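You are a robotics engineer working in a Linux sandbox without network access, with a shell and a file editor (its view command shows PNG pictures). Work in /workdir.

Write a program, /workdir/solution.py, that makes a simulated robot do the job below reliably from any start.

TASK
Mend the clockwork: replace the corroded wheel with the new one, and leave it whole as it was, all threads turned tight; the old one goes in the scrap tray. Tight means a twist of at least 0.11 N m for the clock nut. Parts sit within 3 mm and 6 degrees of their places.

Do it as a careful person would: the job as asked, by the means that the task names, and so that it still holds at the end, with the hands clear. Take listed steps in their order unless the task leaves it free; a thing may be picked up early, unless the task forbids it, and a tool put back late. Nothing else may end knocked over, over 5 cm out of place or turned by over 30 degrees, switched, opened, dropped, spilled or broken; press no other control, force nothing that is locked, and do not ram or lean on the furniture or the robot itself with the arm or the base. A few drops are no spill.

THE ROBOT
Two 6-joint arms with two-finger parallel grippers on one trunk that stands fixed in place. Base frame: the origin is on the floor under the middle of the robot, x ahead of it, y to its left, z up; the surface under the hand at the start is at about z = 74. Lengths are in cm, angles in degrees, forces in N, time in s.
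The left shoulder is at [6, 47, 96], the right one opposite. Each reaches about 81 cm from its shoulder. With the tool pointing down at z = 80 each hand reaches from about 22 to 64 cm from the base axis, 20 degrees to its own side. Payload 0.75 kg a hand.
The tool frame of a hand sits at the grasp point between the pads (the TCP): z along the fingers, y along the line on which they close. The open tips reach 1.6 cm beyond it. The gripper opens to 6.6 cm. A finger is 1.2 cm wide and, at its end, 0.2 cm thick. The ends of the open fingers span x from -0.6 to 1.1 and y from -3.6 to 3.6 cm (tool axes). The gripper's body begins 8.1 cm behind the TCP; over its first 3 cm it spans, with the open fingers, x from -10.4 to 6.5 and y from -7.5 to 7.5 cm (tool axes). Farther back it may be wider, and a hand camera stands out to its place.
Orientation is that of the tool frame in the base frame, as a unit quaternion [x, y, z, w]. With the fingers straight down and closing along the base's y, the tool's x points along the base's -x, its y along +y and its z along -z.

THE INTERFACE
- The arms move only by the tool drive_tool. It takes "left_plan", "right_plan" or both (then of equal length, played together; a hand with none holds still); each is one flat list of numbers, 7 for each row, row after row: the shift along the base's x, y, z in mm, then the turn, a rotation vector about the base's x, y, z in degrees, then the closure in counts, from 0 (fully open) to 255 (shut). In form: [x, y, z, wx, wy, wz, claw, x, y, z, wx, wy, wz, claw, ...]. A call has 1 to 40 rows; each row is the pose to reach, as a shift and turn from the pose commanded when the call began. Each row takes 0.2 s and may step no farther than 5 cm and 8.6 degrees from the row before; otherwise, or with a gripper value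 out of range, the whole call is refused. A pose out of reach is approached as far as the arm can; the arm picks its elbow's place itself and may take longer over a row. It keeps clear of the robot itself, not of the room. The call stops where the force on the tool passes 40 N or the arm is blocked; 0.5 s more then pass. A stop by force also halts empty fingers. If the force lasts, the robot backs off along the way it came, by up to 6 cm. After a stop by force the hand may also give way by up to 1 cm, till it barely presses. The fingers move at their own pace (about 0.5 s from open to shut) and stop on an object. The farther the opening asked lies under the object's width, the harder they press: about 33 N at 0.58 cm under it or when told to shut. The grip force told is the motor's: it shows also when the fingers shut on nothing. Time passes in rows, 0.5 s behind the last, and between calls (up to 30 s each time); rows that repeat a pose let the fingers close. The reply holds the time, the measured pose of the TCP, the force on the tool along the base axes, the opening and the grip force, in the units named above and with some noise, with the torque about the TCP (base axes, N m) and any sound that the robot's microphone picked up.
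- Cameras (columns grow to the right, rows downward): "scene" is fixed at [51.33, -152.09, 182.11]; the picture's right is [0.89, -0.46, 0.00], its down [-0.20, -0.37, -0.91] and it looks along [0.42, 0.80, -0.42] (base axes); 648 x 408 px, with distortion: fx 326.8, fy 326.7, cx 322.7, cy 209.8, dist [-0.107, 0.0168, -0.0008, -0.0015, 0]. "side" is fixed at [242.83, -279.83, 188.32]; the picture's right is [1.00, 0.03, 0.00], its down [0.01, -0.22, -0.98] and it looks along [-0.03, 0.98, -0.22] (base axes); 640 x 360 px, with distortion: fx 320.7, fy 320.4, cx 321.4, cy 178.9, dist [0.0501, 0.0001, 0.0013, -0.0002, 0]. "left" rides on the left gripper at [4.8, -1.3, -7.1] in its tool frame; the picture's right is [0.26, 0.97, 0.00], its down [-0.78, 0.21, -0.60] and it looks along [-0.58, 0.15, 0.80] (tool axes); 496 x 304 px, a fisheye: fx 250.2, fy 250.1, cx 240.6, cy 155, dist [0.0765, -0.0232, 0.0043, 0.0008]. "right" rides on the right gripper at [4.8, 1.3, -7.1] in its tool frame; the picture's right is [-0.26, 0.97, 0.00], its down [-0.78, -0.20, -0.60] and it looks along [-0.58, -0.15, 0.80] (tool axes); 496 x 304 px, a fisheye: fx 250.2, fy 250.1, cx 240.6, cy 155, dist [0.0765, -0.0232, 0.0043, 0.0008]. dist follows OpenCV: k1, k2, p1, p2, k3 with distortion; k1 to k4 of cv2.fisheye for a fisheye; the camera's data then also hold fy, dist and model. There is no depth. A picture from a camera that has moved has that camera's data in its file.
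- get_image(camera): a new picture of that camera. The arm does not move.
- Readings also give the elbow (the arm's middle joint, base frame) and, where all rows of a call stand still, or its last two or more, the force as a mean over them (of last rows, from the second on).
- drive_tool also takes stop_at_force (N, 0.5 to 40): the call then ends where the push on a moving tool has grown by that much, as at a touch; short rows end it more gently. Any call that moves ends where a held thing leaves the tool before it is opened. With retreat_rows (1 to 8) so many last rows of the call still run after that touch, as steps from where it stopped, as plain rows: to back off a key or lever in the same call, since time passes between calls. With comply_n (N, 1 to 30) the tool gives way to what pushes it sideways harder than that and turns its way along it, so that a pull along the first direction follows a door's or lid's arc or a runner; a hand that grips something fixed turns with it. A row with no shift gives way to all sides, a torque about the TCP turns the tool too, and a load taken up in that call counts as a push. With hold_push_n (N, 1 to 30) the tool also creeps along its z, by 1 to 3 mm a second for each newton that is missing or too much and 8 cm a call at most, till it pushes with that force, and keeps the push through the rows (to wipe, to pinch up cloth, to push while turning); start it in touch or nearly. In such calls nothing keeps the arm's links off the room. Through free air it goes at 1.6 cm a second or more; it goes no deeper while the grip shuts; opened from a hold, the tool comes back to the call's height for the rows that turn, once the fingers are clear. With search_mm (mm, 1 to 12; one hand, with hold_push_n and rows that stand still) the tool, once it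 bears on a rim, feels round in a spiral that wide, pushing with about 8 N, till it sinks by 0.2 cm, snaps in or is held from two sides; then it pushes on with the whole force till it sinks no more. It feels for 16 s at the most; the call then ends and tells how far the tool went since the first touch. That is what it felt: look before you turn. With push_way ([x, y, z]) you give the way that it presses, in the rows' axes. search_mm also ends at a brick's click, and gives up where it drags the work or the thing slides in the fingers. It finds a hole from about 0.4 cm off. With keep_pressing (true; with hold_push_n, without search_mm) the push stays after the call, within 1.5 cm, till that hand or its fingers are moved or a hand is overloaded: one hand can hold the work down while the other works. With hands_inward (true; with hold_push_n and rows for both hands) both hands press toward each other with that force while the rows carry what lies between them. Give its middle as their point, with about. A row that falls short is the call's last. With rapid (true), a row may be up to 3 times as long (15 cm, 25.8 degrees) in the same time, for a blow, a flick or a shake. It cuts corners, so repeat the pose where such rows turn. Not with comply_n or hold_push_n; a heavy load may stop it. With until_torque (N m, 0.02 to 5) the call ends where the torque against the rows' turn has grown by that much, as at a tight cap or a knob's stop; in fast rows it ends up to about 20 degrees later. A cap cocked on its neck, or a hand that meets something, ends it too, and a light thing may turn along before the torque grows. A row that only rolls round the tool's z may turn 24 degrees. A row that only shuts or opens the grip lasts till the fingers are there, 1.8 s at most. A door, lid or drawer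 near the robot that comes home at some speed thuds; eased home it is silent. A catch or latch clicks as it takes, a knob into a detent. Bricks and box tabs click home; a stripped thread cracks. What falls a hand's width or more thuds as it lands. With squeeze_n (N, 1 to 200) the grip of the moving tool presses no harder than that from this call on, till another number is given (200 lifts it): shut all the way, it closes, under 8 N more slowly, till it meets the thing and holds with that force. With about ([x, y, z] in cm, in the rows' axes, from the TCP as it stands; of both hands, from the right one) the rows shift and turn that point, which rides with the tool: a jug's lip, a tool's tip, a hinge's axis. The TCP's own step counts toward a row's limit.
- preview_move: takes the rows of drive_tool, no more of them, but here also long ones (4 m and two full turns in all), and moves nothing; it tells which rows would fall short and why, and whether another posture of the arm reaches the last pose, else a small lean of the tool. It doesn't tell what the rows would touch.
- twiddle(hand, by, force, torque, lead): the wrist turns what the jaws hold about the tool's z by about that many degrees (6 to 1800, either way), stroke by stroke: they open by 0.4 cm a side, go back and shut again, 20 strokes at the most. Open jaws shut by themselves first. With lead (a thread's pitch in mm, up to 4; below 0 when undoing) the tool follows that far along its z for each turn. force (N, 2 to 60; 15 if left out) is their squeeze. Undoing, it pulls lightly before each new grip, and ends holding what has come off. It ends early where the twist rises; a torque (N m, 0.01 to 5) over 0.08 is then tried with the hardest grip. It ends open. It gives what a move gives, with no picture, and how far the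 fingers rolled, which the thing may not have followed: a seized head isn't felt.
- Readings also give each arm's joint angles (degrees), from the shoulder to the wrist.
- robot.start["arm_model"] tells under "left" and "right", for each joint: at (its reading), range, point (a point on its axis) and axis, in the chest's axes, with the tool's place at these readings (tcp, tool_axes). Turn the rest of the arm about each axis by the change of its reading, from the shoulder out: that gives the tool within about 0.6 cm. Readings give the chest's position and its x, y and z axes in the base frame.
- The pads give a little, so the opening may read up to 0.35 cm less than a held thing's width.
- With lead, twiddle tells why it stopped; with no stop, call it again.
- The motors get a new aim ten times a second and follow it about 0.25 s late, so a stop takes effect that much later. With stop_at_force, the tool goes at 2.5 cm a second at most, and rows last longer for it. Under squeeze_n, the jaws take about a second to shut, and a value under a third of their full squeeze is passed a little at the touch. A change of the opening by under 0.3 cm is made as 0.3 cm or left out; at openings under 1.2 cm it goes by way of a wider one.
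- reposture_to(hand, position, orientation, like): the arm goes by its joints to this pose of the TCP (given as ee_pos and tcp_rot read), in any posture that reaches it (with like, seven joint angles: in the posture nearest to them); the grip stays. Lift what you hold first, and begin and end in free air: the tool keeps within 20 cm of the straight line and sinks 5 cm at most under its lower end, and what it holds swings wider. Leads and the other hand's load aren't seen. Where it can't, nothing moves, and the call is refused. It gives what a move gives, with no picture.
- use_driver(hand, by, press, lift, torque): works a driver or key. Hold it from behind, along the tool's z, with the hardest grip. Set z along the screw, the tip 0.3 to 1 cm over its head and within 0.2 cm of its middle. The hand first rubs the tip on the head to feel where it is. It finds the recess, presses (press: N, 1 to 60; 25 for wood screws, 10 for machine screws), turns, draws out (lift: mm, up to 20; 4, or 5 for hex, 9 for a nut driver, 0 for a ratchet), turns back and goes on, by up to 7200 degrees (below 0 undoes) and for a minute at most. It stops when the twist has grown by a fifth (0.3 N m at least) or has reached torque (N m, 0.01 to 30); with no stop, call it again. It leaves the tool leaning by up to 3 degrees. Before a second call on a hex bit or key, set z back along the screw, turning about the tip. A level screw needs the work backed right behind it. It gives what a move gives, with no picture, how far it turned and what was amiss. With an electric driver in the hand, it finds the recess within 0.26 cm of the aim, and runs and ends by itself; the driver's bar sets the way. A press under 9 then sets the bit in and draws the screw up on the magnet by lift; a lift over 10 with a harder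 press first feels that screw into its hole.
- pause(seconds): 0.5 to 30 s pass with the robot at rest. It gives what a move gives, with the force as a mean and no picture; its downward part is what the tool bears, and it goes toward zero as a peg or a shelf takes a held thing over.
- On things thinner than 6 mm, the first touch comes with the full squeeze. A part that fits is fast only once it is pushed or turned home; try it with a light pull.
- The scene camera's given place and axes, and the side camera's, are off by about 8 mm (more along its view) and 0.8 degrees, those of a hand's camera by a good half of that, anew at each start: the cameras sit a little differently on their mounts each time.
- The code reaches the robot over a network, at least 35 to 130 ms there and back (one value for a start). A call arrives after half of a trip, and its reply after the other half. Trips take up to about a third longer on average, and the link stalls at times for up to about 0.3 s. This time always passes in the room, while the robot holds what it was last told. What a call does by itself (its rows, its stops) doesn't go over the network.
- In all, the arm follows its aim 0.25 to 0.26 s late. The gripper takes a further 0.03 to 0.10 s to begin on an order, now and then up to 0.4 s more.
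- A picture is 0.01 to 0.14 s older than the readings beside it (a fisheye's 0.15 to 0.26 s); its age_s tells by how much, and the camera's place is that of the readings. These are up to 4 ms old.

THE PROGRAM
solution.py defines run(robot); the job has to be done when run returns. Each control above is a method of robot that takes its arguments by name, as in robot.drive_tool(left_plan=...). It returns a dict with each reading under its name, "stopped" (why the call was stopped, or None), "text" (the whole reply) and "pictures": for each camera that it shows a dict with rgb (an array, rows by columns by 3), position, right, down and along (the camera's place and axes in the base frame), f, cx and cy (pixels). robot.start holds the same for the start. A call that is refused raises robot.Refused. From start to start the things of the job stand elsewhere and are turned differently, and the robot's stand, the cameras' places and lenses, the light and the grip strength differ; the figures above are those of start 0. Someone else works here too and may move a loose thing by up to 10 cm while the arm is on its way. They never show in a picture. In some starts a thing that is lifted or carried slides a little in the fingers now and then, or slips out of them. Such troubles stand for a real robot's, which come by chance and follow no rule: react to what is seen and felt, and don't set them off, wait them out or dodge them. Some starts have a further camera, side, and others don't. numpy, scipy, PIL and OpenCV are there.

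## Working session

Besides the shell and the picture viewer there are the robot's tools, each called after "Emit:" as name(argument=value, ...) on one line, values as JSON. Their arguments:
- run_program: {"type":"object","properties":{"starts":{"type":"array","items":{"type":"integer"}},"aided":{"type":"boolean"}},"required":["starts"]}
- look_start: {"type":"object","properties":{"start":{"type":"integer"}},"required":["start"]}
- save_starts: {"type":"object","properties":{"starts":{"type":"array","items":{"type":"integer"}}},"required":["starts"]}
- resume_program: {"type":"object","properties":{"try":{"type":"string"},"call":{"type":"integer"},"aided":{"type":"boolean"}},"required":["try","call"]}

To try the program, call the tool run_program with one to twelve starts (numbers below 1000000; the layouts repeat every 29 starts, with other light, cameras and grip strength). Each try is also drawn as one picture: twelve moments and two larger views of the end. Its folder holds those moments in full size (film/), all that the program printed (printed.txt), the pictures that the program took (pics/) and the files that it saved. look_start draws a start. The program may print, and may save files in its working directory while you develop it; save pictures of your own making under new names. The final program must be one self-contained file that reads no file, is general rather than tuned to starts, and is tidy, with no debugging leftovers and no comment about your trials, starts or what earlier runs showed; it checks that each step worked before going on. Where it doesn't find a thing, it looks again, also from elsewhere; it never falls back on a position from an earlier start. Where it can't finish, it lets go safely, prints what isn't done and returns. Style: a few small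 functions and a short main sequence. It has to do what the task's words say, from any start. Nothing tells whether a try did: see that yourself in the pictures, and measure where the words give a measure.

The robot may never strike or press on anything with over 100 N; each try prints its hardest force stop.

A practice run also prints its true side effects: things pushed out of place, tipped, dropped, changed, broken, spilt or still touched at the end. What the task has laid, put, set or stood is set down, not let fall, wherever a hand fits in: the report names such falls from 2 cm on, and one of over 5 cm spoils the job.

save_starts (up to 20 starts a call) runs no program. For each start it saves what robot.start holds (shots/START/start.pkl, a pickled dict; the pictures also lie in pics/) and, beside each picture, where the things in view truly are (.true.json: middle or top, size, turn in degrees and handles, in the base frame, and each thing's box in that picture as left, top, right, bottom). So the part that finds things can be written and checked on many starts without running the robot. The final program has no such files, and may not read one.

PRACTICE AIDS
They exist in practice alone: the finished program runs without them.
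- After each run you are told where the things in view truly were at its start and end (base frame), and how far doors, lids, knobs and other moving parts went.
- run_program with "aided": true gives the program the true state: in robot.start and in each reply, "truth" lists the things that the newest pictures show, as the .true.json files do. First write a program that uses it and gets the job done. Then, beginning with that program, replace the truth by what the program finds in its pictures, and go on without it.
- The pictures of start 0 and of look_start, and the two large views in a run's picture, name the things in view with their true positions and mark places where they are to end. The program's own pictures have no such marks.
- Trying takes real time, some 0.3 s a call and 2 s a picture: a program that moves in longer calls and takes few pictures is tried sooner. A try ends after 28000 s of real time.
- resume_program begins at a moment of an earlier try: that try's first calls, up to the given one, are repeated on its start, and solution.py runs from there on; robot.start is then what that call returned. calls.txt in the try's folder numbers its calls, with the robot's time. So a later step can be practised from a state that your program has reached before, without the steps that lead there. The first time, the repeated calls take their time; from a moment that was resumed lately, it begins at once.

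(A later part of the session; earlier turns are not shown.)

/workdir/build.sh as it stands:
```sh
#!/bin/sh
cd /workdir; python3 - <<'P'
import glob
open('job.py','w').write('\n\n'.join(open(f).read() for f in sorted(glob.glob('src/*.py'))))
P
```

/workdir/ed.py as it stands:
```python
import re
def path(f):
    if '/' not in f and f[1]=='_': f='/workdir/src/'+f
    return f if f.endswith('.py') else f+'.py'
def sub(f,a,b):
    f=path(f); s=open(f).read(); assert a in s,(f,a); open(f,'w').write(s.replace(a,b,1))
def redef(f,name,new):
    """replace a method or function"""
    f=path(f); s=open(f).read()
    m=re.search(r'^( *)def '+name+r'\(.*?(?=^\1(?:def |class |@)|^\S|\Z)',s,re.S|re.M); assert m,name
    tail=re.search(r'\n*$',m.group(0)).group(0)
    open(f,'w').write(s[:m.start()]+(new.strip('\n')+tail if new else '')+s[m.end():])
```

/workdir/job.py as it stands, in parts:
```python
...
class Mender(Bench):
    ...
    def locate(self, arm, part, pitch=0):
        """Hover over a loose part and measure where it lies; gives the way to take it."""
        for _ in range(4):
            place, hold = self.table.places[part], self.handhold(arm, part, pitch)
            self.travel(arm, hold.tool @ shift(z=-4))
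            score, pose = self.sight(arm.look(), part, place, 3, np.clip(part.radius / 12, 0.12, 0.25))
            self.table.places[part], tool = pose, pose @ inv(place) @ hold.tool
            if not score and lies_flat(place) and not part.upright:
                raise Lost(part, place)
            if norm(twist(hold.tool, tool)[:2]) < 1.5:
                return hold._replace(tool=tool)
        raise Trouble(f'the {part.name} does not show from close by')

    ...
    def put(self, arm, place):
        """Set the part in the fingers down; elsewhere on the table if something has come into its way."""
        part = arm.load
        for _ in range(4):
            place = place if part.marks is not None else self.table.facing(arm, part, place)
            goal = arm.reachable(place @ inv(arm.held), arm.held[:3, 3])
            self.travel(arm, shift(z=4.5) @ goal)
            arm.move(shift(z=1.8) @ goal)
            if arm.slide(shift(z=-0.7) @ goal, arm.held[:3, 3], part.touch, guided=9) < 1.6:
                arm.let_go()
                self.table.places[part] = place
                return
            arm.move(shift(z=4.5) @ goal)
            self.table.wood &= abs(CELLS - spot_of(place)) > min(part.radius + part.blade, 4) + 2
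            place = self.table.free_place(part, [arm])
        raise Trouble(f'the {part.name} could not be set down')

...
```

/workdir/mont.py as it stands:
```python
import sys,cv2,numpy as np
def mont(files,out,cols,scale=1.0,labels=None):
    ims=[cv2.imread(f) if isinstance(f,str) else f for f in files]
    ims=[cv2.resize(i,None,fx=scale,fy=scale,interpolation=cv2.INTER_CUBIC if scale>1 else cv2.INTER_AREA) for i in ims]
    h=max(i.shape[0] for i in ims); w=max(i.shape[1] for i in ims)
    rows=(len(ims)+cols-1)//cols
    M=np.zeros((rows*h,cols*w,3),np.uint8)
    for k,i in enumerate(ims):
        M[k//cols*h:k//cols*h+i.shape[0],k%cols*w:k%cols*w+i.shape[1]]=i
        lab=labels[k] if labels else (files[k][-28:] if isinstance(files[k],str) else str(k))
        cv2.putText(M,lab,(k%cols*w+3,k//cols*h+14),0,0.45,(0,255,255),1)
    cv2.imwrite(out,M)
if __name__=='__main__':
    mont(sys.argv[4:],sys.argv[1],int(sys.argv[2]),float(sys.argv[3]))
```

```bash
cd /workdir; sed -n 1,100p runs/068_start110/log.txt | cut -c1-200
```

```text
=== STATE lost1_hour_wheel t=717.3 calls 5
      truth clock movement [48.2, 9.3, 80.8] yaw 5 tilt 0 z [74.0, 87.6]
      truth hour wheel [40.4, 21.4, 77.3] yaw -5 tilt 32 z [73.8, 80.7]
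      truth new wheel [54.4, 33.5, 74.9] yaw 70 tilt 0 z [74.0, 75.7]
      truth dial ring [37.6, 32.5, 74.4] yaw 43 tilt 0 z [74.0, 74.9]
      truth minute hand [30.0, 12.2, 74.5] yaw 269 tilt 0 z [74.0, 75.0]
      truth hour hand [50.6, 40.2, 74.5] yaw -1 tilt 0 z [74.0, 75.0]
      truth clock nut [32.2, 1.0, 74.7] yaw 16 tilt 0 z [74.0, 75.5]
      truth corroded wheel [44.9, 12.0, 81.7] yaw 5 tilt 0 z [80.8, 82.5]
      truth scrap tray [52.0, -36.0, 75.2] yaw 0 tilt 0 z [74.0, 76.4]
  [0] HUNT hour wheel 0.76 [40.41 20.   75.79] yaw 1 tilt 33 (7s) truth [40.4, 21.4, 77.3] yaw -5 tilt 32 z [73.8, 80.7]
  [3] HUNT hour wheel 0.63 [40.34 20.08 75.89] yaw -3 tilt 33 (1s) truth [40.4, 21.4, 77.3] yaw -5 tilt 32 z [73.8, 80.7]
=== STATE strip_hour_wheel t=767.3 calls 32
  [6] search sight<locate<take score 0.88 at [40.34 20.58 75.89] yaw -3
  [6] fit settle<sight<locate share 0.80 at [40.34 20.41 75.89] yaw -3.4 tilt 32.8 moved [ 0.   -0.16 -0.01  0.05  0.03 -0.04]
  HOLD left hour wheel hits 0 cost 4.2 turned 315 usual True tilt 33
    servo take<pick<fetch 1 calls ok None err [-0.04 -0.17 -0.08  0.11  0.38  0.51]
    slide reach<take<pick 5 calls left -0.03 err [ 0.12  0.07  0.03  0.57  0.31 -0.75] z/F 0.00/0 -0.08/3 -0.37/2 -0.35/2 -0.69/1
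    servo reach<take<pick 0 calls ok None err [ 0.12  0.07  0.03  0.57  0.31 -0.75]
    grip grab<take<pick 1.46 32.6 N at [40.22 22.09 78.87] F [0.7, 2.4, 4.7]
    slide put<pick<fetch 4 calls left 1.91 err [-0.3  -0.14 -1.91  0.33  0.47 -0.18] z/F 0.00/4 -0.44/4 -0.76/3 -0.78/7
    slide put<pick<fetch 4 calls left 1.93 err [-0.17 -0.05 -1.93 -0.23 -0.09 -0.53] z/F 0.00/0 -0.27/1 -0.43/3 -0.46/6
    slide put<pick<fetch 4 calls left 1.98 err [-0.25 -0.05 -1.98 -0.01  0.64 -0.  ] z/F 0.00/0 -0.09/1 -0.26/2 -0.30/5
   >> drive_tool stopped in row 4 (left hand): the held thing left the tool; the commanded pose is now the measured one
=== STATE lost2_hour_wheel t=835.7 calls 83
      truth hour wheel [47.6, 22.5, 77.1] yaw 34 tilt 28 z [73.5, 80.7]
      truth dial ring [37.6, 32.6, 74.4] yaw 42 tilt 0 z [74.0, 74.9]
  [7] HUNT hour wheel 0.85 [47.52 21.14 75.51] yaw 1 tilt 29 (6s) truth [47.6, 22.5, 77.1] yaw 34 tilt 28 z [73.5, 80.7]
  [10] HUNT hour wheel 0.74 [47.49 21.26 75.66] yaw 1 tilt 29 (1s) truth [47.6, 22.5, 77.1] yaw 34 tilt 28 z [73.5, 80.7]
=== STATE strip_hour_wheel t=886.9 calls 110
  [13] search sight<locate<take score 0.95 at [47.49 21.76 75.66] yaw 1
  [13] fit settle<sight<locate share 0.92 at [47.59 21.54 75.65] yaw 0.9 tilt 28.5 moved [ 0.11 -0.21 -0.01  0.04 -0.01 -0.05]
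  HOLD left hour wheel hits 0 cost 3.9 turned 345 usual True tilt 29
    servo take<pick<fetch 1 calls ok None err [-0.06  0.11 -0.19  0.27  0.03 -0.15]
    slide reach<take<pick 5 calls left -0.02 err [-0.08 -0.01  0.02  0.33  0.04  0.29] z/F 0.00/2 -0.12/2 -0.49/0 -0.74/1 -0.86/0
    servo reach<take<pick 0 calls ok None err [-0.08 -0.01  0.02  0.33  0.04  0.29]
    grip grab<take<pick 1.46 33.3 N at [47.86 23.25 78.75] F [-3.0, 1.5, 1.7]
    slide put<pick<fetch 12 calls left 0.84 err [-0.27  0.14 -0.84  0.93  0.87 -0.27] z/F 0.00/-1 -0.17/-0 -0.27/-1 -0.42/-1 -0.58/-0 -0.92/-1 -0.87/-1 -1.19/2 -1.50/2 -1.64/3 -1.65/4 -1.66/6
      truth hour wheel [39.1, -7.5, 75.8] yaw -6 tilt 0 z [74.0, 77.6]
  [14] search sight<locate<take score 1.00 at [38.75 -7.75 74.  ] yaw -45
  [14] fit settle<sight<locate share 0.75 at [38.92 -7.71 73.98] yaw -45.0 tilt 0.0 moved [ 0.17  0.04 -0.02  0.04  0.02 -0.01]
  HOLD left hour wheel hits 0 cost 49.5 turned 345 usual True tilt 14
    servo take<pick<fetch 1 calls ok None err [ 0.02 -0.2  -0.19 -0.03 -0.1  -0.15]
    slide reach<take<pick 4 calls left -0.01 err [-0.04  0.07  0.01 -0.34  0.06 -0.03] z/F 0.00/1 -0.34/1 -0.61/2 -0.83/0
    servo reach<take<pick 0 calls ok None err [-0.04  0.07  0.01 -0.34  0.06 -0.03]
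    grip grab<take<pick 1.48 33.3 N at [39.01 -7.91 77.47] F [3.2, -4.2, 4.4]
      truth hour wheel [38.7, -7.1, 79.9] yaw -7 tilt 1 z [78.0, 81.8]
  [15] search see_load<look<pick score 0.88 at [38.41 -7.43 78.09] yaw -60
  [15] fit settle<see_load<look share 0.76 at [38.39 -7.33 78.07] yaw -60.4 tilt 1.7 moved [-0.01  0.07 -0.03  0.8   0.5   0.07]
    slide put<strip<attempt 6 calls left 0.85 err [ 0.    0.12 -0.85 -0.3   0.1   0.29] z/F 0.00/1 -0.29/1 -0.62/2 -0.93/0 -1.19/0 -1.23/5
      truth hour wheel [37.3, 32.1, 75.8] yaw 23 tilt 0 z [74.0, 77.6]
  [16] search sight<locate<strip score 1.00 at [37.12 31.8  74.  ] yaw -30
  [16] fit settle<sight<locate share 1.00 at [37.23 31.8  74.04] yaw -30.0 tilt 0.0 moved [0.11 0.01 0.04 0.01 0.02 0.02]
  HOLD left hour wheel hits 0 cost 0.1 turned 0 usual True tilt 0
=== STATE strip t=977.2 calls 185
  [17] search sight<see_tray<scrap score 1.00 at [ 52.06 -35.97  73.98] yaw 90
  [17] fit settle<sight<see_tray share 0.92 at [ 52.1  -35.93  73.93] yaw 89.9 tilt 0.0 moved [ 0.04  0.03 -0.04 -0.    0.01  0.09]
  [18] fit see_clock<hover<take_hold share 0.98 at [48.09  8.99 73.94] yaw 5.0 tilt 0.0 moved [ 0.14  0.09 -0.06 -0.02  0.   -0.06]
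    servo take_hold<lift_off<<genexpr> 2 calls ok None err [-0.06 -0.07 -0.07 -0.67 -0.54  0.11]
    slide reach<take_hold<lift_off 6 calls left -0.08 err [ 0.04  0.03  0.08  0.02  0.2  -0.28] z/F 0.00/0 -0.01/1 -0.31/-1 -0.81/-1 -0.85/2 -1.15/1
    servo reach<take_hold<lift_off 0 calls ok None err [ 0.04  0.03  0.08  0.02  0.2  -0.28]
    grip grab<take_hold<lift_off 1.42 32.7 N at [45.04 11.51 82.83] F [-0.7, -0.4, 2.3]
    slide lift_off<<genexpr><take_off 20 calls left -0.00 err [ 0.15 -0.15 -0.   -1.46 -1.73 -0.26] z/F 0.00/0 0.21/0 0.22/-1 0.30/-2 0.31/-4 0.38/-3 0.44/-6 0.55/-6 0.78/-6 1.01/-5 1.17/-4 1.43/-6 1.
    slide put<scrap<attempt 10 calls left 0.64 err [-0.02 -0.06 -0.64  0.2   0.05  0.39] z/F 0.00/2 -0.25/0 -0.54/0 -0.84/1 -1.06/0 -1.47/0 -1.74/1 -1.79/3 -1.80/4 -1.81/10
      truth corroded wheel [32.2, -5.7, 74.9] yaw -12 tilt 0 z [74.0, 75.7]
  [19] search sight<locate<scrap score 1.00 at [32. -6. 74.] yaw -60
  [19] fit settle<sight<locate share 0.86 at [31.98 -5.96 74.03] yaw -60.0 tilt 0.0 moved [-0.02  0.04  0.03  0.   -0.    0.  ]
  HOLD left corroded wheel hits 0 cost 0.1 turned 0 usual True tilt 0
  [20] search sight<see_tray<scrap score 1.00 at [ 52.1  -35.93  73.93] yaw 90
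  [20] fit settle<sight<see_tray share 0.88 at [ 52.04 -35.95  73.92] yaw 89.7 tilt 0.0 moved [-0.06 -0.02 -0.02 -0.    0.01 -0.12]
  [21] search sight<locate<take score 1.00 at [32.23 -5.96 74.03] yaw -60
  [21] fit settle<sight<locate share 0.74 at [32.21 -5.77 74.18] yaw -59.9 tilt 0.0 moved [-0.03  0.19  0.15 -0.   -0.01  0.07]
  HOLD right corroded wheel hits 0 cost 0.0 turned 120 usual True tilt 0
    servo take<pick<carry 5 calls ok None err [-0.02  0.12  0.11 -1.91  1.13  0.93]
    slide reach<take<pick 4 calls left -0.00 err [ 0.03 -0.07  0.   -1.7   1.   -0.09] z/F 0.00/1 -0.14/2 -0.36/2 -0.57/1
    servo reach<take<pick 1 calls ok None err [-0.12  0.01  0.01  0.05  0.11 -0.1 ]
    grip grab<take<pick 1.42 33.2 N at [32.47 -5.56 76.36] F [-2.6, -3.3, -0.5]
      truth corroded wheel [32.1, -5.9, 79.2] yaw -13 tilt 0 z [78.3, 80.1]
  [22] search see_load<look<pick score 1.00 at [32.06 -5.9  78.47] yaw 60
  [22] fit settle<see_load<look share 0.77 at [32.01 -5.93 78.56] yaw 59.4 tilt 2.0 moved [-0.03  0.    0.09 -1.31  0.83 -0.07]
    slide put<scrap<attempt 7 calls left 1.15 err [-0.23  0.29 -1.15  0.22 -0.   -0.05] z/F 0.00/0 -0.24/0 -0.50/0 -0.74/1 -1.02/1 -1.10/4 -1.10/7
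      truth corroded wheel [52.4, -36.4, 75.3] yaw 17 tilt 0 z [74.4, 76.1]
  [23] search sight<locate<scrap score 0.99 at [ 52.54 -36.2   74.32] yaw 90
  [23] fit settle<sight<locate share 0.47 at [ 52.4  -36.1   74.45] yaw 90.1 tilt 0.0 moved [-0.14  0.1   0.14 -0.01 -0.01  0.08]
=== STATE lost3_corroded_wheel t=1103.0 calls 296
  [24] HUNT corroded wheel 0.90 [ 52.42 -36.3   74.62] yaw 0 tilt 1 (5s) truth [52.4, -36.4, 75.3] yaw 17 tilt 0 z [74.4, 76.1]
  [27] HUNT corroded wheel 0.92 [ 52.43 -36.28  74.91] yaw -0 tilt 1 (1s) truth [52.4, -36.4, 75.3] yaw 17 tilt 0 z [74.4, 76.1]
  [30] search sight<see_tray<scrap score 1.00 at [ 52.04 -35.95  73.92] yaw 90
  [30] fit settle<sight<see_tray share 0.96 at [ 52.07 -35.89  73.88] yaw 90.0 tilt 0.0 moved [ 0.03  0.06 -0.03 -0.    0.01  0.21]
  [31] search sight<locate<take score 1.00 at [ 52.43 -36.28  74.91] yaw -0
  [31] fit settle<sight<locate share 0.86 at [ 52.37 -36.24  74.78] yaw -0.2 tilt 1.0 moved [-0.05  0.04 -0.13  0.01  0.01 -0.08]
  HOLD right corroded wheel hits 0 cost 1.4 turned 90 usual True tilt 1
    servo take<pick<carry 2 calls ok None err [-0.12 -0.03 -0.1   0.1  -0.6  -0.12]
    slide reach<take<pick 8 calls left -0.06 err [ 0.02 -0.08  0.06 -0.11 -0.02 -0.11] z/F 0.00/-1 -0.33/-2 -0.01/0 -0.30/-0 -0.54/-0 -0.76/2 -0.82/1 -0.99/-1
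    servo reach<take<pick 0 calls ok None err [ 0.02 -0.08  0.06 -0.11 -0.02 -0.11]
    grip grab<take<pick 1.42 32.4 N at [ 52.3  -35.89  76.88] F [1.0, 0.1, 0.0]
      truth corroded wheel [52.3, -36.5, 79.9] yaw 17 tilt 0 z [79.1, 80.8]
  [32] search see_load<look<pick score 0.96 at [ 52.27 -36.27  79.35] yaw 90
  [32] fit settle<see_load<look share 0.60 at [ 52.27 -36.26  79.3 ] yaw 90.2 tilt 1.2 moved [-0.    0.01 -0.05  0.02  0.07 -0.01]
    slide put<scrap<attempt 7 calls left 1.08 err [ 0.27 -0.2  -1.08 -0.33 -0.27 -0.28] z/F 0.00/0 -0.24/1 -0.42/0 -0.78/0 -1.00/1 -1.02/3 -1.09/6
```

```bash
cd /workdir; python3 - <<'E'
from ed import *
sub('g_work',"""        for _ in range(4):
            place = place if part.marks""","""        for early in 1.6, 2.1, 2.1, 2.4:    # a part that touches early everywhere hangs low in the fingers
            place = place if part.marks""")
sub('g_work',"part.touch, guided=9) < 1.6:","part.touch, guided=9) < early:")
E
./build.sh; awk 'length>120' job.py | wc -l; python3 -m pyflakes job.py 2>&1 | head; cp job.py solution.py; cp job.py old/solution_069.py; rm -rf old/src_069; cp -r src old/src_069; grep -n "print\|open(\|pickle" solution.py
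```

```text
0
python3.13: No module named pyflakes
1564:        print('The clock is mended.')
1566:        print(f'Stopped: {trouble}. Not done: {"; ".join(left)}.')
```

Emit:
run_program(starts=[117,118,119,121,122,123,124,125,126,127,128,139])

```text
start 117: the program ran to its end; ended at 1203 s after 956 calls; force stops 0; side effects: none; picture: runs/069_start117/film.png
truly, at the start (base frame, cm): clock movement middle [41.0, -3.7, 80.8], turned -95.0 degrees; hour wheel middle [41.0, -3.7, 83.3], turned -95.0 degrees; new wheel middle [52.5, 14.0, 74.9], turned 88.0 degrees; dial ring middle [41.7, -3.8, 83.2], turned -95.0 degrees; minute hand middle [44.3, -4.0, 85.8], turned -95.0 degrees; hour hand middle [43.4, -3.9, 84.7], turned -95.0 degrees; clock nut middle [41.0, -3.7, 87.1], turned -95.0 degrees; corroded wheel middle [38.4, -0.5, 81.7], turned -95.0 degrees; scrap tray top [47.0, -41.0, 74.4], turned -90.0 degrees; scrap tray middle [47.0, -41.0, 75.2], turned -90.0 degrees
truly, at the end (base frame, cm): clock movement middle [41.0, -3.7, 80.8], turned -95.0 degrees; hour wheel middle [41.1, -3.7, 83.3], turned -105.0 degrees; new wheel middle [38.3, -0.5, 81.7], turned -157.0 degrees; dial ring middle [41.7, -3.8, 83.2], turned -95.0 degrees; hour hand middle [43.3, -3.9, 84.7], turned -95.0 degrees; corroded wheel middle [47.0, -41.1, 75.3], turned -133.0 degrees; scrap tray top [47.0, -41.0, 74.4], turned -90.0 degrees; scrap tray middle [47.0, -41.0, 75.2], turned -90.0 degrees; leaflet middle [65.9, -39.9, 87.3], turned -92.0 degrees
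truly, parts that move: wool winder cone turns from 0 (shut) to 360 (open) degrees: 0 at the start, 0 to 0 on the way, 0 at the end
The clock is mended.

start 118: the program ran to its end; ended at 1159 s after 986 calls; force stops 0; side effects: none; picture: runs/069_start118/film.png
truly, at the start (base frame, cm): clock movement middle [45.8, 8.0, 80.8], turned -143.0 degrees; hour wheel middle [45.8, 8.0, 83.3], turned -143.0 degrees; new wheel middle [55.8, 36.3, 74.9], turned -13.0 degrees; dial ring middle [46.2, 7.4, 83.2], turned -143.0 degrees; minute hand middle [47.8, 5.4, 85.8], turned -143.0 degrees; hour hand middle [47.2, 6.1, 84.7], turned -143.0 degrees; clock nut middle [45.8, 8.0, 87.1], turned -143.0 degrees; corroded wheel middle [46.4, 12.1, 81.7], turned -143.0 degrees; scrap tray top [52.0, -36.0, 74.4], turned -90.0 degrees; scrap tray middle [52.0, -36.0, 75.2], turned -90.0 degrees; leaflet middle [74.1, 24.5, 87.3], turned 90.0 degrees
truly, at the end (base frame, cm): clock movement middle [45.8, 8.0, 80.8], turned -143.0 degrees; hour wheel middle [45.8, 8.0, 83.3], turned -139.0 degrees; new wheel middle [46.4, 12.1, 81.7], turned -20.0 degrees; dial ring middle [46.2, 7.4, 83.2], turned -143.0 degrees; minute hand middle [47.7, 5.3, 85.8], turned -144.0 degrees; hour hand middle [47.2, 6.1, 84.7], turned -142.0 degrees; clock nut middle [45.8, 8.0, 87.1], turned -131.0 degrees; corroded wheel middle [52.4, -36.2, 75.3], turned -151.0 degrees; scrap tray top [52.0, -36.0, 74.4], turned -90.0 degrees; scrap tray middle [52.0, -36.0, 75.2], turned -90.0 degrees
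The clock is mended.

start 119: the program ran to its end; ended at 1147 s after 959 calls; force stops 0; side effects: none; picture: runs/069_start119/film.png
truly, at the start (base frame, cm): clock movement middle [43.0, -9.1, 80.8], turned -108.0 degrees; hour wheel middle [43.0, -9.1, 83.3], turned -108.0 degrees; new wheel middle [37.1, 14.3, 74.9], turned -37.0 degrees; dial ring middle [43.6, -9.3, 83.2], turned -108.0 degrees; minute hand middle [46.1, -10.1, 85.8], turned -108.0 degrees; hour hand middle [45.2, -9.8, 84.7], turned -108.0 degrees; clock nut middle [43.0, -9.1, 87.1], turned -108.0 degrees; corroded wheel middle [41.1, -5.4, 81.7], turned -108.0 degrees; scrap tray top [52.0, -36.0, 74.4], turned -90.0 degrees; scrap tray middle [52.0, -36.0, 75.2], turned -90.0 degrees; leaflet middle [71.3, -25.0, 87.3], turned -92.0 degrees
truly, at the end (base frame, cm): clock movement middle [43.0, -9.1, 80.8], turned -108.0 degrees; hour wheel middle [43.0, -9.1, 83.3], turned -117.0 degrees; new wheel middle [41.1, -5.4, 81.7], turned 4.0 degrees; dial ring middle [43.6, -9.3, 83.2], turned -108.0 degrees; minute hand middle [46.1, -10.2, 85.8], turned -109.0 degrees; hour hand middle [45.2, -9.8, 84.7], turned -107.0 degrees; clock nut middle [43.0, -9.1, 87.1], turned -28.0 degrees; corroded wheel middle [52.3, -36.3, 75.3], turned -136.0 degrees; scrap tray top [52.0, -36.0, 74.4], turned -90.0 degrees; scrap tray middle [52.0, -36.0, 75.2], turned -90.0 degrees
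The clock is mended.

start 121: the program ran to its end; ended at 1205 s after 986 calls; force stops 0; side effects: none; picture: runs/069_start121/film.png
truly, at the start (base frame, cm): clock movement middle [45.3, 9.9, 80.8], turned -44.0 degrees; hour wheel middle [45.3, 9.9, 83.3], turned -44.0 degrees; new wheel middle [46.7, 34.1, 74.9], turned -75.0 degrees; dial ring middle [45.8, 10.4, 83.2], turned -44.0 degrees; minute hand middle [47.6, 12.2, 85.8], turned -44.0 degrees; hour hand middle [46.9, 11.5, 84.7], turned -44.0 degrees; clock nut middle [45.3, 9.9, 87.1], turned -44.0 degrees; corroded wheel middle [41.1, 9.8, 81.7], turned -44.0 degrees; scrap tray top [52.0, -36.0, 74.4], turned -90.0 degrees
truly, at the end (base frame, cm): clock movement middle [45.3, 9.9, 80.8], turned -44.0 degrees; hour wheel middle [45.3, 9.9, 83.3], turned -39.0 degrees; new wheel middle [41.1, 9.8, 81.7], turned -60.0 degrees; dial ring middle [45.8, 10.4, 83.2], turned -45.0 degrees; minute hand middle [47.6, 12.2, 85.8], turned -45.0 degrees; hour hand middle [46.9, 11.5, 84.7], turned -44.0 degrees; clock nut middle [45.3, 9.9, 87.1], turned -86.0 degrees; corroded wheel middle [52.4, -36.3, 75.3], turned -166.0 degrees; scrap tray top [52.0, -36.0, 74.4], turned -90.0 degrees; scrap tray middle [52.0, -36.0, 75.2], turned -90.0 degrees
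The clock is mended.

start 122: the program ran to its end; ended at 1390 s after 1113 calls; force stops 0; side effects: none; picture: runs/069_start122/film.png
truly, at the start (base frame, cm): clock movement middle [42.8, -8.0, 80.8], turned -109.0 degrees; hour wheel middle [42.8, -8.0, 83.3], turned -109.0 degrees; new wheel middle [37.0, 13.7, 74.9], turned 179.0 degrees; dial ring middle [43.5, -8.2, 83.2], turned -109.0 degrees; minute hand middle [46.0, -9.0, 85.8], turned -109.0 degrees; hour hand middle [45.0, -8.7, 84.7], turned -109.0 degrees; clock nut middle [42.8, -8.0, 87.1], turned -109.0 degrees; corroded wheel middle [41.0, -4.2, 81.7], turned -109.0 degrees; scrap tray top [47.0, -36.0, 74.4], turned -90.0 degrees; scrap tray middle [47.0, -36.0, 75.2], turned -90.0 degrees; leaflet middle [69.9, -35.6, 87.3], turned -91.0 degrees; leaflet middle [69.1, 24.5, 87.3], turned 90.0 degrees
truly, at the end (base frame, cm): clock movement middle [42.8, -8.0, 80.8], turned -109.0 degrees; hour wheel middle [42.9, -7.9, 83.3], turned -114.0 degrees; new wheel middle [41.1, -4.2, 81.7], turned -141.0 degrees; dial ring middle [43.5, -8.2, 83.2], turned -109.0 degrees; minute hand middle [45.9, -9.1, 85.8], turned -110.0 degrees; hour hand middle [45.1, -8.6, 84.7], turned -107.0 degrees; clock nut middle [42.8, -8.0, 87.1], turned -114.0 degrees; corroded wheel middle [46.7, -36.2, 75.3], turned 155.0 degrees; scrap tray top [47.0, -36.0, 74.4], turned -90.0 degrees; scrap tray middle [47.0, -36.0, 75.2], turned -90.0 degrees
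truly, parts that move: wool winder cone turns from 0 (shut) to 360 (open) degrees: 0 at the start, 0 to 0 on the way, 0 at the end
The clock is mended.

start 123: the program ran to its end; ended at 1157 s after 980 calls; force stops 0; side effects: none; picture: runs/069_start123/film.png
truly, at the start (base frame, cm): clock movement middle [46.9, 8.3, 80.8], turned -56.0 degrees; hour wheel middle [46.9, 8.3, 83.3], turned -56.0 degrees; new wheel middle [42.0, 32.9, 74.9], turned -167.0 degrees; dial ring middle [47.4, 8.7, 83.2], turned -56.0 degrees; minute hand middle [49.6, 10.1, 85.8], turned -56.0 degrees; hour hand middle [48.8, 9.6, 84.7], turned -56.0 degrees; clock nut middle [46.9, 8.3, 87.1], turned -56.0 degrees; corroded wheel middle [42.7, 9.1, 81.7], turned -56.0 degrees; scrap tray top [52.0, -36.0, 74.4], turned -90.0 degrees; scrap tray middle [52.0, -36.0, 75.2], turned -90.0 degrees
truly, at the end (base frame, cm): clock movement middle [46.9, 8.3, 80.8], turned -56.0 degrees; hour wheel middle [46.9, 8.3, 83.3], turned -62.0 degrees; new wheel middle [42.7, 9.1, 81.7], turned -161.0 degrees; dial ring middle [47.4, 8.7, 83.2], turned -56.0 degrees; minute hand middle [49.6, 10.2, 85.8], turned -56.0 degrees; hour hand middle [48.8, 9.6, 84.7], turned -56.0 degrees; clock nut middle [46.9, 8.3, 87.1], turned -59.0 degrees; corroded wheel middle [52.3, -35.9, 75.3], turned -76.0 degrees; scrap tray top [52.0, -36.0, 74.4], turned -90.0 degrees; scrap tray middle [52.0, -36.0, 75.2], turned -90.0 degrees
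The clock is mended.

start 124: the program ran to its end; ended at 1200 s after 1049 calls; force stops 0; side effects: none; picture: runs/069_start124/film.png
truly, at the start (base frame, cm): clock movement middle [44.3, -8.8, 80.8], turned -47.0 degrees; hour wheel middle [44.3, -8.8, 83.3], turned -47.0 degrees; new wheel middle [52.7, 19.6, 74.9], turned 127.0 degrees; dial ring middle [44.8, -8.3, 83.2], turned -47.0 degrees; minute hand middle [46.7, -6.5, 85.8], turned -47.0 degrees; hour hand middle [46.0, -7.2, 84.7], turned -47.0 degrees; clock nut middle [44.3, -8.8, 87.1], turned -47.0 degrees; corroded wheel middle [40.1, -8.6, 81.7], turned -47.0 degrees; scrap tray top [52.0, -46.0, 74.4], turned -90.0 degrees; scrap tray middle [52.0, -46.0, 75.2], turned -90.0 degrees; leaflet middle [72.0, -34.9, 87.3], turned -90.0 degrees
truly, at the end (base frame, cm): clock movement middle [44.3, -8.7, 80.8], turned -47.0 degrees; hour wheel middle [44.3, -8.8, 83.3], turned -46.0 degrees; new wheel middle [40.1, -8.6, 81.7], turned 94.0 degrees; dial ring middle [44.8, -8.3, 83.2], turned -47.0 degrees; minute hand middle [46.6, -6.4, 85.8], turned -45.0 degrees; hour hand middle [46.0, -7.1, 84.7], turned -46.0 degrees; clock nut middle [44.3, -8.7, 87.1], turned -70.0 degrees; corroded wheel middle [52.0, -46.2, 75.3], turned 45.0 degrees; scrap tray top [52.0, -46.0, 74.4], turned -90.0 degrees; scrap tray middle [52.0, -46.0, 75.2], turned -90.0 degrees
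The clock is mended.

start 125: the program ran to its end; ended at 1219 s after 948 calls; force stops 0; side effects: none; picture: runs/069_start125/film.png
truly, at the start (base frame, cm): clock movement middle [46.7, -8.8, 80.8], turned -146.0 degrees; hour wheel middle [46.7, -8.8, 83.3], turned -146.0 degrees; new wheel middle [42.6, 15.5, 74.9], turned -60.0 degrees; dial ring middle [47.0, -9.4, 83.2], turned -146.0 degrees; minute hand middle [48.5, -11.5, 85.8], turned -146.0 degrees; hour hand middle [48.0, -10.7, 84.7], turned -146.0 degrees; clock nut middle [46.7, -8.8, 87.1], turned -146.0 degrees; corroded wheel middle [47.5, -4.7, 81.7], turned -146.0 degrees; scrap tray top [52.0, -36.0, 74.4], turned -90.0 degrees
truly, at the end (base frame, cm): clock movement middle [46.7, -8.8, 80.8], turned -146.0 degrees; hour wheel middle [46.6, -8.8, 83.3], turned -147.0 degrees; new wheel middle [47.5, -4.7, 81.7], turned -59.0 degrees; dial ring middle [47.1, -9.3, 83.2], turned -146.0 degrees; minute hand middle [48.5, -11.5, 85.8], turned -146.0 degrees; hour hand middle [48.0, -10.7, 84.7], turned -145.0 degrees; clock nut middle [46.7, -8.8, 87.1], turned -161.0 degrees; corroded wheel middle [52.1, -36.1, 75.3], turned 134.0 degrees; scrap tray top [52.0, -36.0, 74.4], turned -90.0 degrees; scrap tray middle [52.0, -36.0, 75.2], turned -90.0 degrees
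The clock is mended.

start 126: the program ran to its end; ended at 1175 s after 927 calls; force stops 0; side effects: none; picture: runs/069_start126/film.png
truly, at the start (base frame, cm): clock movement middle [41.8, -4.5, 80.8], turned -121.0 degrees; hour wheel middle [41.8, -4.5, 83.3], turned -121.0 degrees; new wheel middle [42.1, 30.4, 74.9], turned 42.0 degrees; dial ring middle [42.4, -4.8, 83.2], turned -121.0 degrees; minute hand middle [44.6, -6.2, 85.8], turned -121.0 degrees; hour hand middle [43.8, -5.7, 84.7], turned -121.0 degrees; clock nut middle [41.8, -4.5, 87.1], turned -121.0 degrees; corroded wheel middle [40.8, -0.4, 81.7], turned -121.0 degrees; scrap tray top [47.0, -46.0, 74.4], turned -90.0 degrees; leaflet middle [69.1, 14.5, 87.3], turned 90.0 degrees; scrap tray middle [47.0, -46.0, 75.2], turned -90.0 degrees
truly, at the end (base frame, cm): clock movement middle [41.8, -4.5, 80.8], turned -121.0 degrees; hour wheel middle [41.7, -4.5, 83.3], turned -117.0 degrees; new wheel middle [40.7, -0.4, 81.7], turned -4.0 degrees; dial ring middle [42.3, -4.8, 83.2], turned -121.0 degrees; minute hand middle [44.6, -6.1, 85.8], turned -120.0 degrees; hour hand middle [43.8, -5.6, 84.7], turned -120.0 degrees; clock nut middle [41.8, -4.5, 87.1], turned -106.0 degrees; corroded wheel middle [46.6, -45.9, 75.3], turned 136.0 degrees; scrap tray top [47.0, -46.0, 74.4], turned -90.0 degrees; scrap tray middle [47.0, -46.0, 75.2], turned -90.0 degrees
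The clock is mended.

start 127: the program ran to its end; ended at 1155 s after 914 calls; force stops 0; side effects: none; picture: runs/069_start127/film.png
truly, at the start (base frame, cm): clock movement middle [41.2, -10.9, 80.8], turned -55.0 degrees; hour wheel middle [41.2, -10.9, 83.3], turned -55.0 degrees; new wheel middle [43.0, 11.4, 74.9], turned -27.0 degrees; dial ring middle [41.7, -10.6, 83.2], turned -55.0 degrees; minute hand middle [43.9, -9.0, 85.8], turned -55.0 degrees; hour hand middle [43.1, -9.6, 84.7], turned -55.0 degrees; clock nut middle [41.2, -10.9, 87.1], turned -55.0 degrees; corroded wheel middle [37.1, -10.2, 81.7], turned -55.0 degrees; scrap tray top [47.0, -51.0, 74.4], turned -90.0 degrees
truly, at the end (base frame, cm): clock movement middle [41.2, -11.0, 80.8], turned -55.0 degrees; hour wheel middle [41.2, -10.9, 83.3], turned -49.0 degrees; new wheel middle [37.1, -10.2, 81.7], turned -112.0 degrees; dial ring middle [41.8, -10.5, 83.2], turned -55.0 degrees; hour hand middle [43.0, -9.5, 84.7], turned -53.0 degrees; clock nut middle [41.2, -11.0, 87.1], turned -132.0 degrees; corroded wheel middle [47.3, -51.2, 75.3], turned -131.0 degrees; scrap tray top [47.0, -51.0, 74.4], turned -90.0 degrees; scrap tray middle [47.0, -51.0, 75.2], turned -90.0 degrees
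The clock is mended.

start 128: the program ran to its end; ended at 1203 s after 1002 calls; force stops 0; side effects: none; picture: runs/069_start128/film.png
truly, at the start (base frame, cm): clock movement middle [47.6, 6.0, 80.8], turned -98.0 degrees; hour wheel middle [47.6, 6.0, 83.3], turned -98.0 degrees; new wheel middle [55.7, 41.3, 74.9], turned 128.0 degrees; dial ring middle [48.2, 5.9, 83.2], turned -98.0 degrees; minute hand middle [50.8, 5.5, 85.8], turned -98.0 degrees; hour hand middle [49.9, 5.7, 84.7], turned -98.0 degrees; clock nut middle [47.6, 6.0, 87.1], turned -98.0 degrees; corroded wheel middle [45.0, 9.4, 81.7], turned -98.0 degrees; scrap tray top [57.0, -31.0, 74.4], turned -90.0 degrees; scrap tray middle [57.0, -31.0, 75.2], turned -90.0 degrees
truly, at the end (base frame, cm): clock movement middle [47.6, 6.0, 80.8], turned -98.0 degrees; hour wheel middle [47.6, 6.0, 83.3], turned -99.0 degrees; new wheel middle [45.1, 9.4, 81.7], turned 89.0 degrees; dial ring middle [48.2, 5.9, 83.2], turned -99.0 degrees; minute hand middle [50.8, 5.4, 85.8], turned -101.0 degrees; hour hand middle [49.9, 5.7, 84.7], turned -97.0 degrees; clock nut middle [47.6, 6.0, 87.1], turned -99.0 degrees; corroded wheel middle [57.1, -31.3, 75.3], turned -72.0 degrees; scrap tray top [57.0, -31.0, 74.4], turned -90.0 degrees; scrap tray middle [57.0, -31.0, 75.2], turned -90.0 degrees
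The clock is mended.

start 139: the program ran to its end; ended at 1915 s after 1246 calls; force stops 0; side effects: none; picture: runs/069_start139/film.png
truly, at the start (base frame, cm): clock movement middle [48.2, 9.3, 80.8], turned -85.0 degrees; hour wheel middle [48.2, 9.3, 83.3], turned -85.0 degrees; new wheel middle [54.4, 33.5, 74.9], turned -20.0 degrees; dial ring middle [48.8, 9.4, 83.2], turned -85.0 degrees; minute hand middle [51.4, 9.6, 85.8], turned -85.0 degrees; hour hand middle [50.5, 9.5, 84.7], turned -85.0 degrees; clock nut middle [48.2, 9.3, 87.1], turned -85.0 degrees; corroded wheel middle [44.9, 12.0, 81.7], turned -85.0 degrees; scrap tray top [52.0, -36.0, 74.4], turned -90.0 degrees
truly, at the end (base frame, cm): clock movement middle [43.6, 14.8, 80.8], turned -114.0 degrees; hour wheel middle [43.6, 14.7, 83.3], turned -123.0 degrees; new wheel middle [42.2, 18.7, 81.7], turned 180.0 degrees; dial ring middle [44.9, 14.7, 83.6], turned -110.0 degrees; minute hand middle [30.3, 14.2, 74.5], turned -179.0 degrees; hour hand middle [51.3, 40.7, 74.5], turned -75.0 degrees; clock nut middle [31.4, 2.1, 74.7], turned -77.0 degrees; corroded wheel middle [52.2, -36.1, 75.3], turned -74.0 degrees; scrap tray top [52.0, -36.0, 74.4], turned -90.0 degrees; scrap tray middle [52.0, -36.0, 75.2], turned -90.0 degrees
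Stopped: the parts keep getting lost. Not done: put the front back and tighten the nut; set the minute hand to twelve.
```

View /workdir/runs/069_start139/film.png

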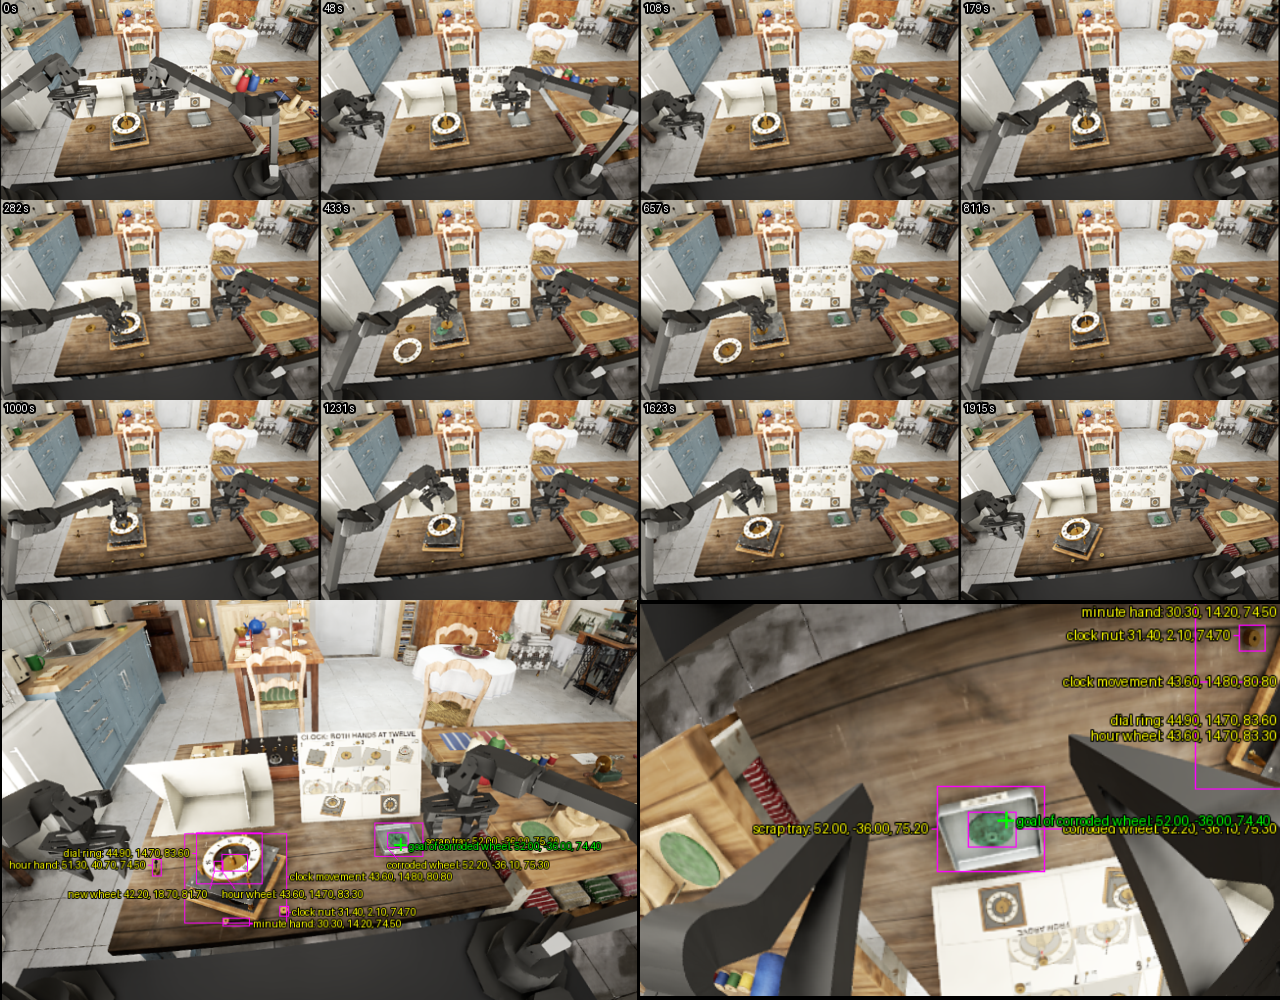

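```bash
cd /workdir; ls runs/069_start139 runs/069_start139/film; ls runs/069_start139/pics | wc -l; head -5 runs/069_start139/calls.txt | cut -c1-300; grep -n -i "stop\|left the\|heard\|reach" runs/069_start139/calls.txt | cut -c1-220 | head -40; cat pv.py
```

```text
runs/069_start139:
calls.txt
film
film.png
pics
printed.txt
solution.py

runs/069_start139/film:
00_0s.png
01_48s.png
02_108s.png
03_179s.png
04_282s.png
05_433s.png
06_657s.png
07_811s.png
08_1000s.png
09_1231s.png
10_1623s.png
11_1915s.png
310
1 2.0 s drive_tool
2 3.2 s drive_tool
3 6.0 s drive_tool
4 7.2 s drive_tool
5 9.2 s drive_tool
"""pv.py RUN_START from to step cols scale : montage of a run's own pictures"""
import sys,cv2,glob,re
from mont import mont
r,s=sys.argv[1].split('_'); a,b,st,cols=map(int,sys.argv[2:6]); sc=float(sys.argv[6])
fs=sorted(glob.glob(f'runs/{int(r):03d}_start{s}/pics/*.png'),key=lambda f:int(f.split('/')[-1].split('_')[0]))
idx=list(range(len(fs)))[a:b:st]
mont([cv2.imread(fs[i]) for i in idx],'/workdir/v/m1.png',cols,sc,[f"{i} {fs[i].split('/')[-1][:-4]}" for i in idx])
```

```bash
cd /workdir; grep get_image runs/069_start139/calls.txt | awk '{printf "%d:%s(%s) ", NR-1,$1,$2}' ; echo; ls runs/069_start139/pics | head -12; python3 pv.py 69_139 52 76 1 4 0.8
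```

```text
0:8(12.1) 1:10(13.7) 2:12(15.4) 3:15(19.2) 4:18(22.9) 5:21(26.1) 6:25(30.8) 7:28(35.5) 8:34(44.9) 9:36(46.6) 10:38(48.2) 11:41(52.7) 12:44(56.6) 13:48(61.8) 14:51(66.8) 15:56(78.1) 16:60(86.5) 17:64(92.4) 18:68(97.7) 19:71(102.0) 20:74(106.0) 21:78(110.8) 22:81(115.0) 23:84(119.0) 24:88(127.3) 25:162(254.7) 26:166(261.2) 27:207(303.6) 28:211(311.1) 29:265(363.4) 30:269(370.8) 31:323(422.5) 32:327(428.7) 33:385(483.4) 34:393(494.2) 35:398(502.3) 36:452(553.5) 37:460(566.0) 38:463(572.5) 39:472(581.2) 40:487(597.3) 41:492(605.4) 42:497(615.9) 43:510(627.6) 44:519(640.5) 45:521(642.0) 46:538(655.0) 47:545(665.8) 48:555(675.0) 49:564(686.3) 50:568(688.7) 51:614(724.3) 52:621(734.9) 53:633(746.1) 54:651(771.9) 55:655(778.2) 56:659(784.2) 57:664(804.5) 58:668(810.6) 59:672(816.8) 60:675(831.1) 61:694(854.8) 62:698(861.0) 63:702(867.1) 64:707(888.3) 65:711(894.4) 66:715(900.4) 67:718(915.3) 68:736(937.5) 69:740(943.7) 70:744(949.8) 71:749(971.0) 72:753(977.0) 73:757(983.0) 74:760(998.2) 75:779(1021.6) 76:783(1027.6) 77:787(1033.7) 78:792(1054.6) 79:796(1060.6) 80:800(1066.7) 81:803(1081.0) 82:821(1103.8) 83:825(1109.9) 84:829(1116.0) 85:834(1136.6) 86:838(1142.7) 87:842(1148.7) 88:845(1162.8) 89:863(1185.9) 90:867(1192.0) 91:871(1198.0) 92:876(1218.8) 93:880(1224.8) 94:884(1230.9) 95:887(1244.5) 96:908(1269.3) 97:912(1275.4) 98:916(1281.4) 99:921(1301.6) 100:925(1307.7) 101:929(1313.8) 102:932(1327.2) 103:950(1350.3) 104:954(1356.6) 105:958(1362.6) 106:963(1382.9) 107:967(1388.9) 108:971(1394.9) 109:974(1408.2) 110:993(1432.1) 111:997(1438.1) 112:1001(1444.2) 113:1006(1464.2) 114:1010(1470.2) 115:1014(1476.3) 116:1017(1490.0) 117:1035(1512.8) 118:1039(1519.1) 119:1043(1525.1) 120:1048(1545.4) 121:1052(1551.5) 122:1056(1557.6) 123:1059(1571.0) 124:1077(1593.8) 125:1081(1599.8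) 126:1085(1605.9) 127:1090(1625.9) 128:1094(1632.0) 129:1098(1638.0) 130:1101(1651.0) 131:1119(1674.0) 132:1123(1680.1) 133:1127(1686.3) 134:1132(1706.2) 135:1136(1712.3) 136:1140(1718.3) 137:1143(1731.2) 138:1161(1754.3) 139:1165(1760.4) 140:1169(1766.4) 141:1174(1785.7) 142:1178(1791.7) 143:1182(1797.7) 144:1185(1811.5) 145:1203(1835.1) 146:1207(1841.1) 147:1211(1847.2) 148:1216(1866.5) 149:1220(1872.5) 150:1224(1878.6) 151:1227(1892.0) 
000_left.json
000_left.png
000_right.json
000_right.png
000_scene.json
000_scene.png
010_left.json
010_left.png
012_left.json
012_left.png
014_left.json
014_left.png
```

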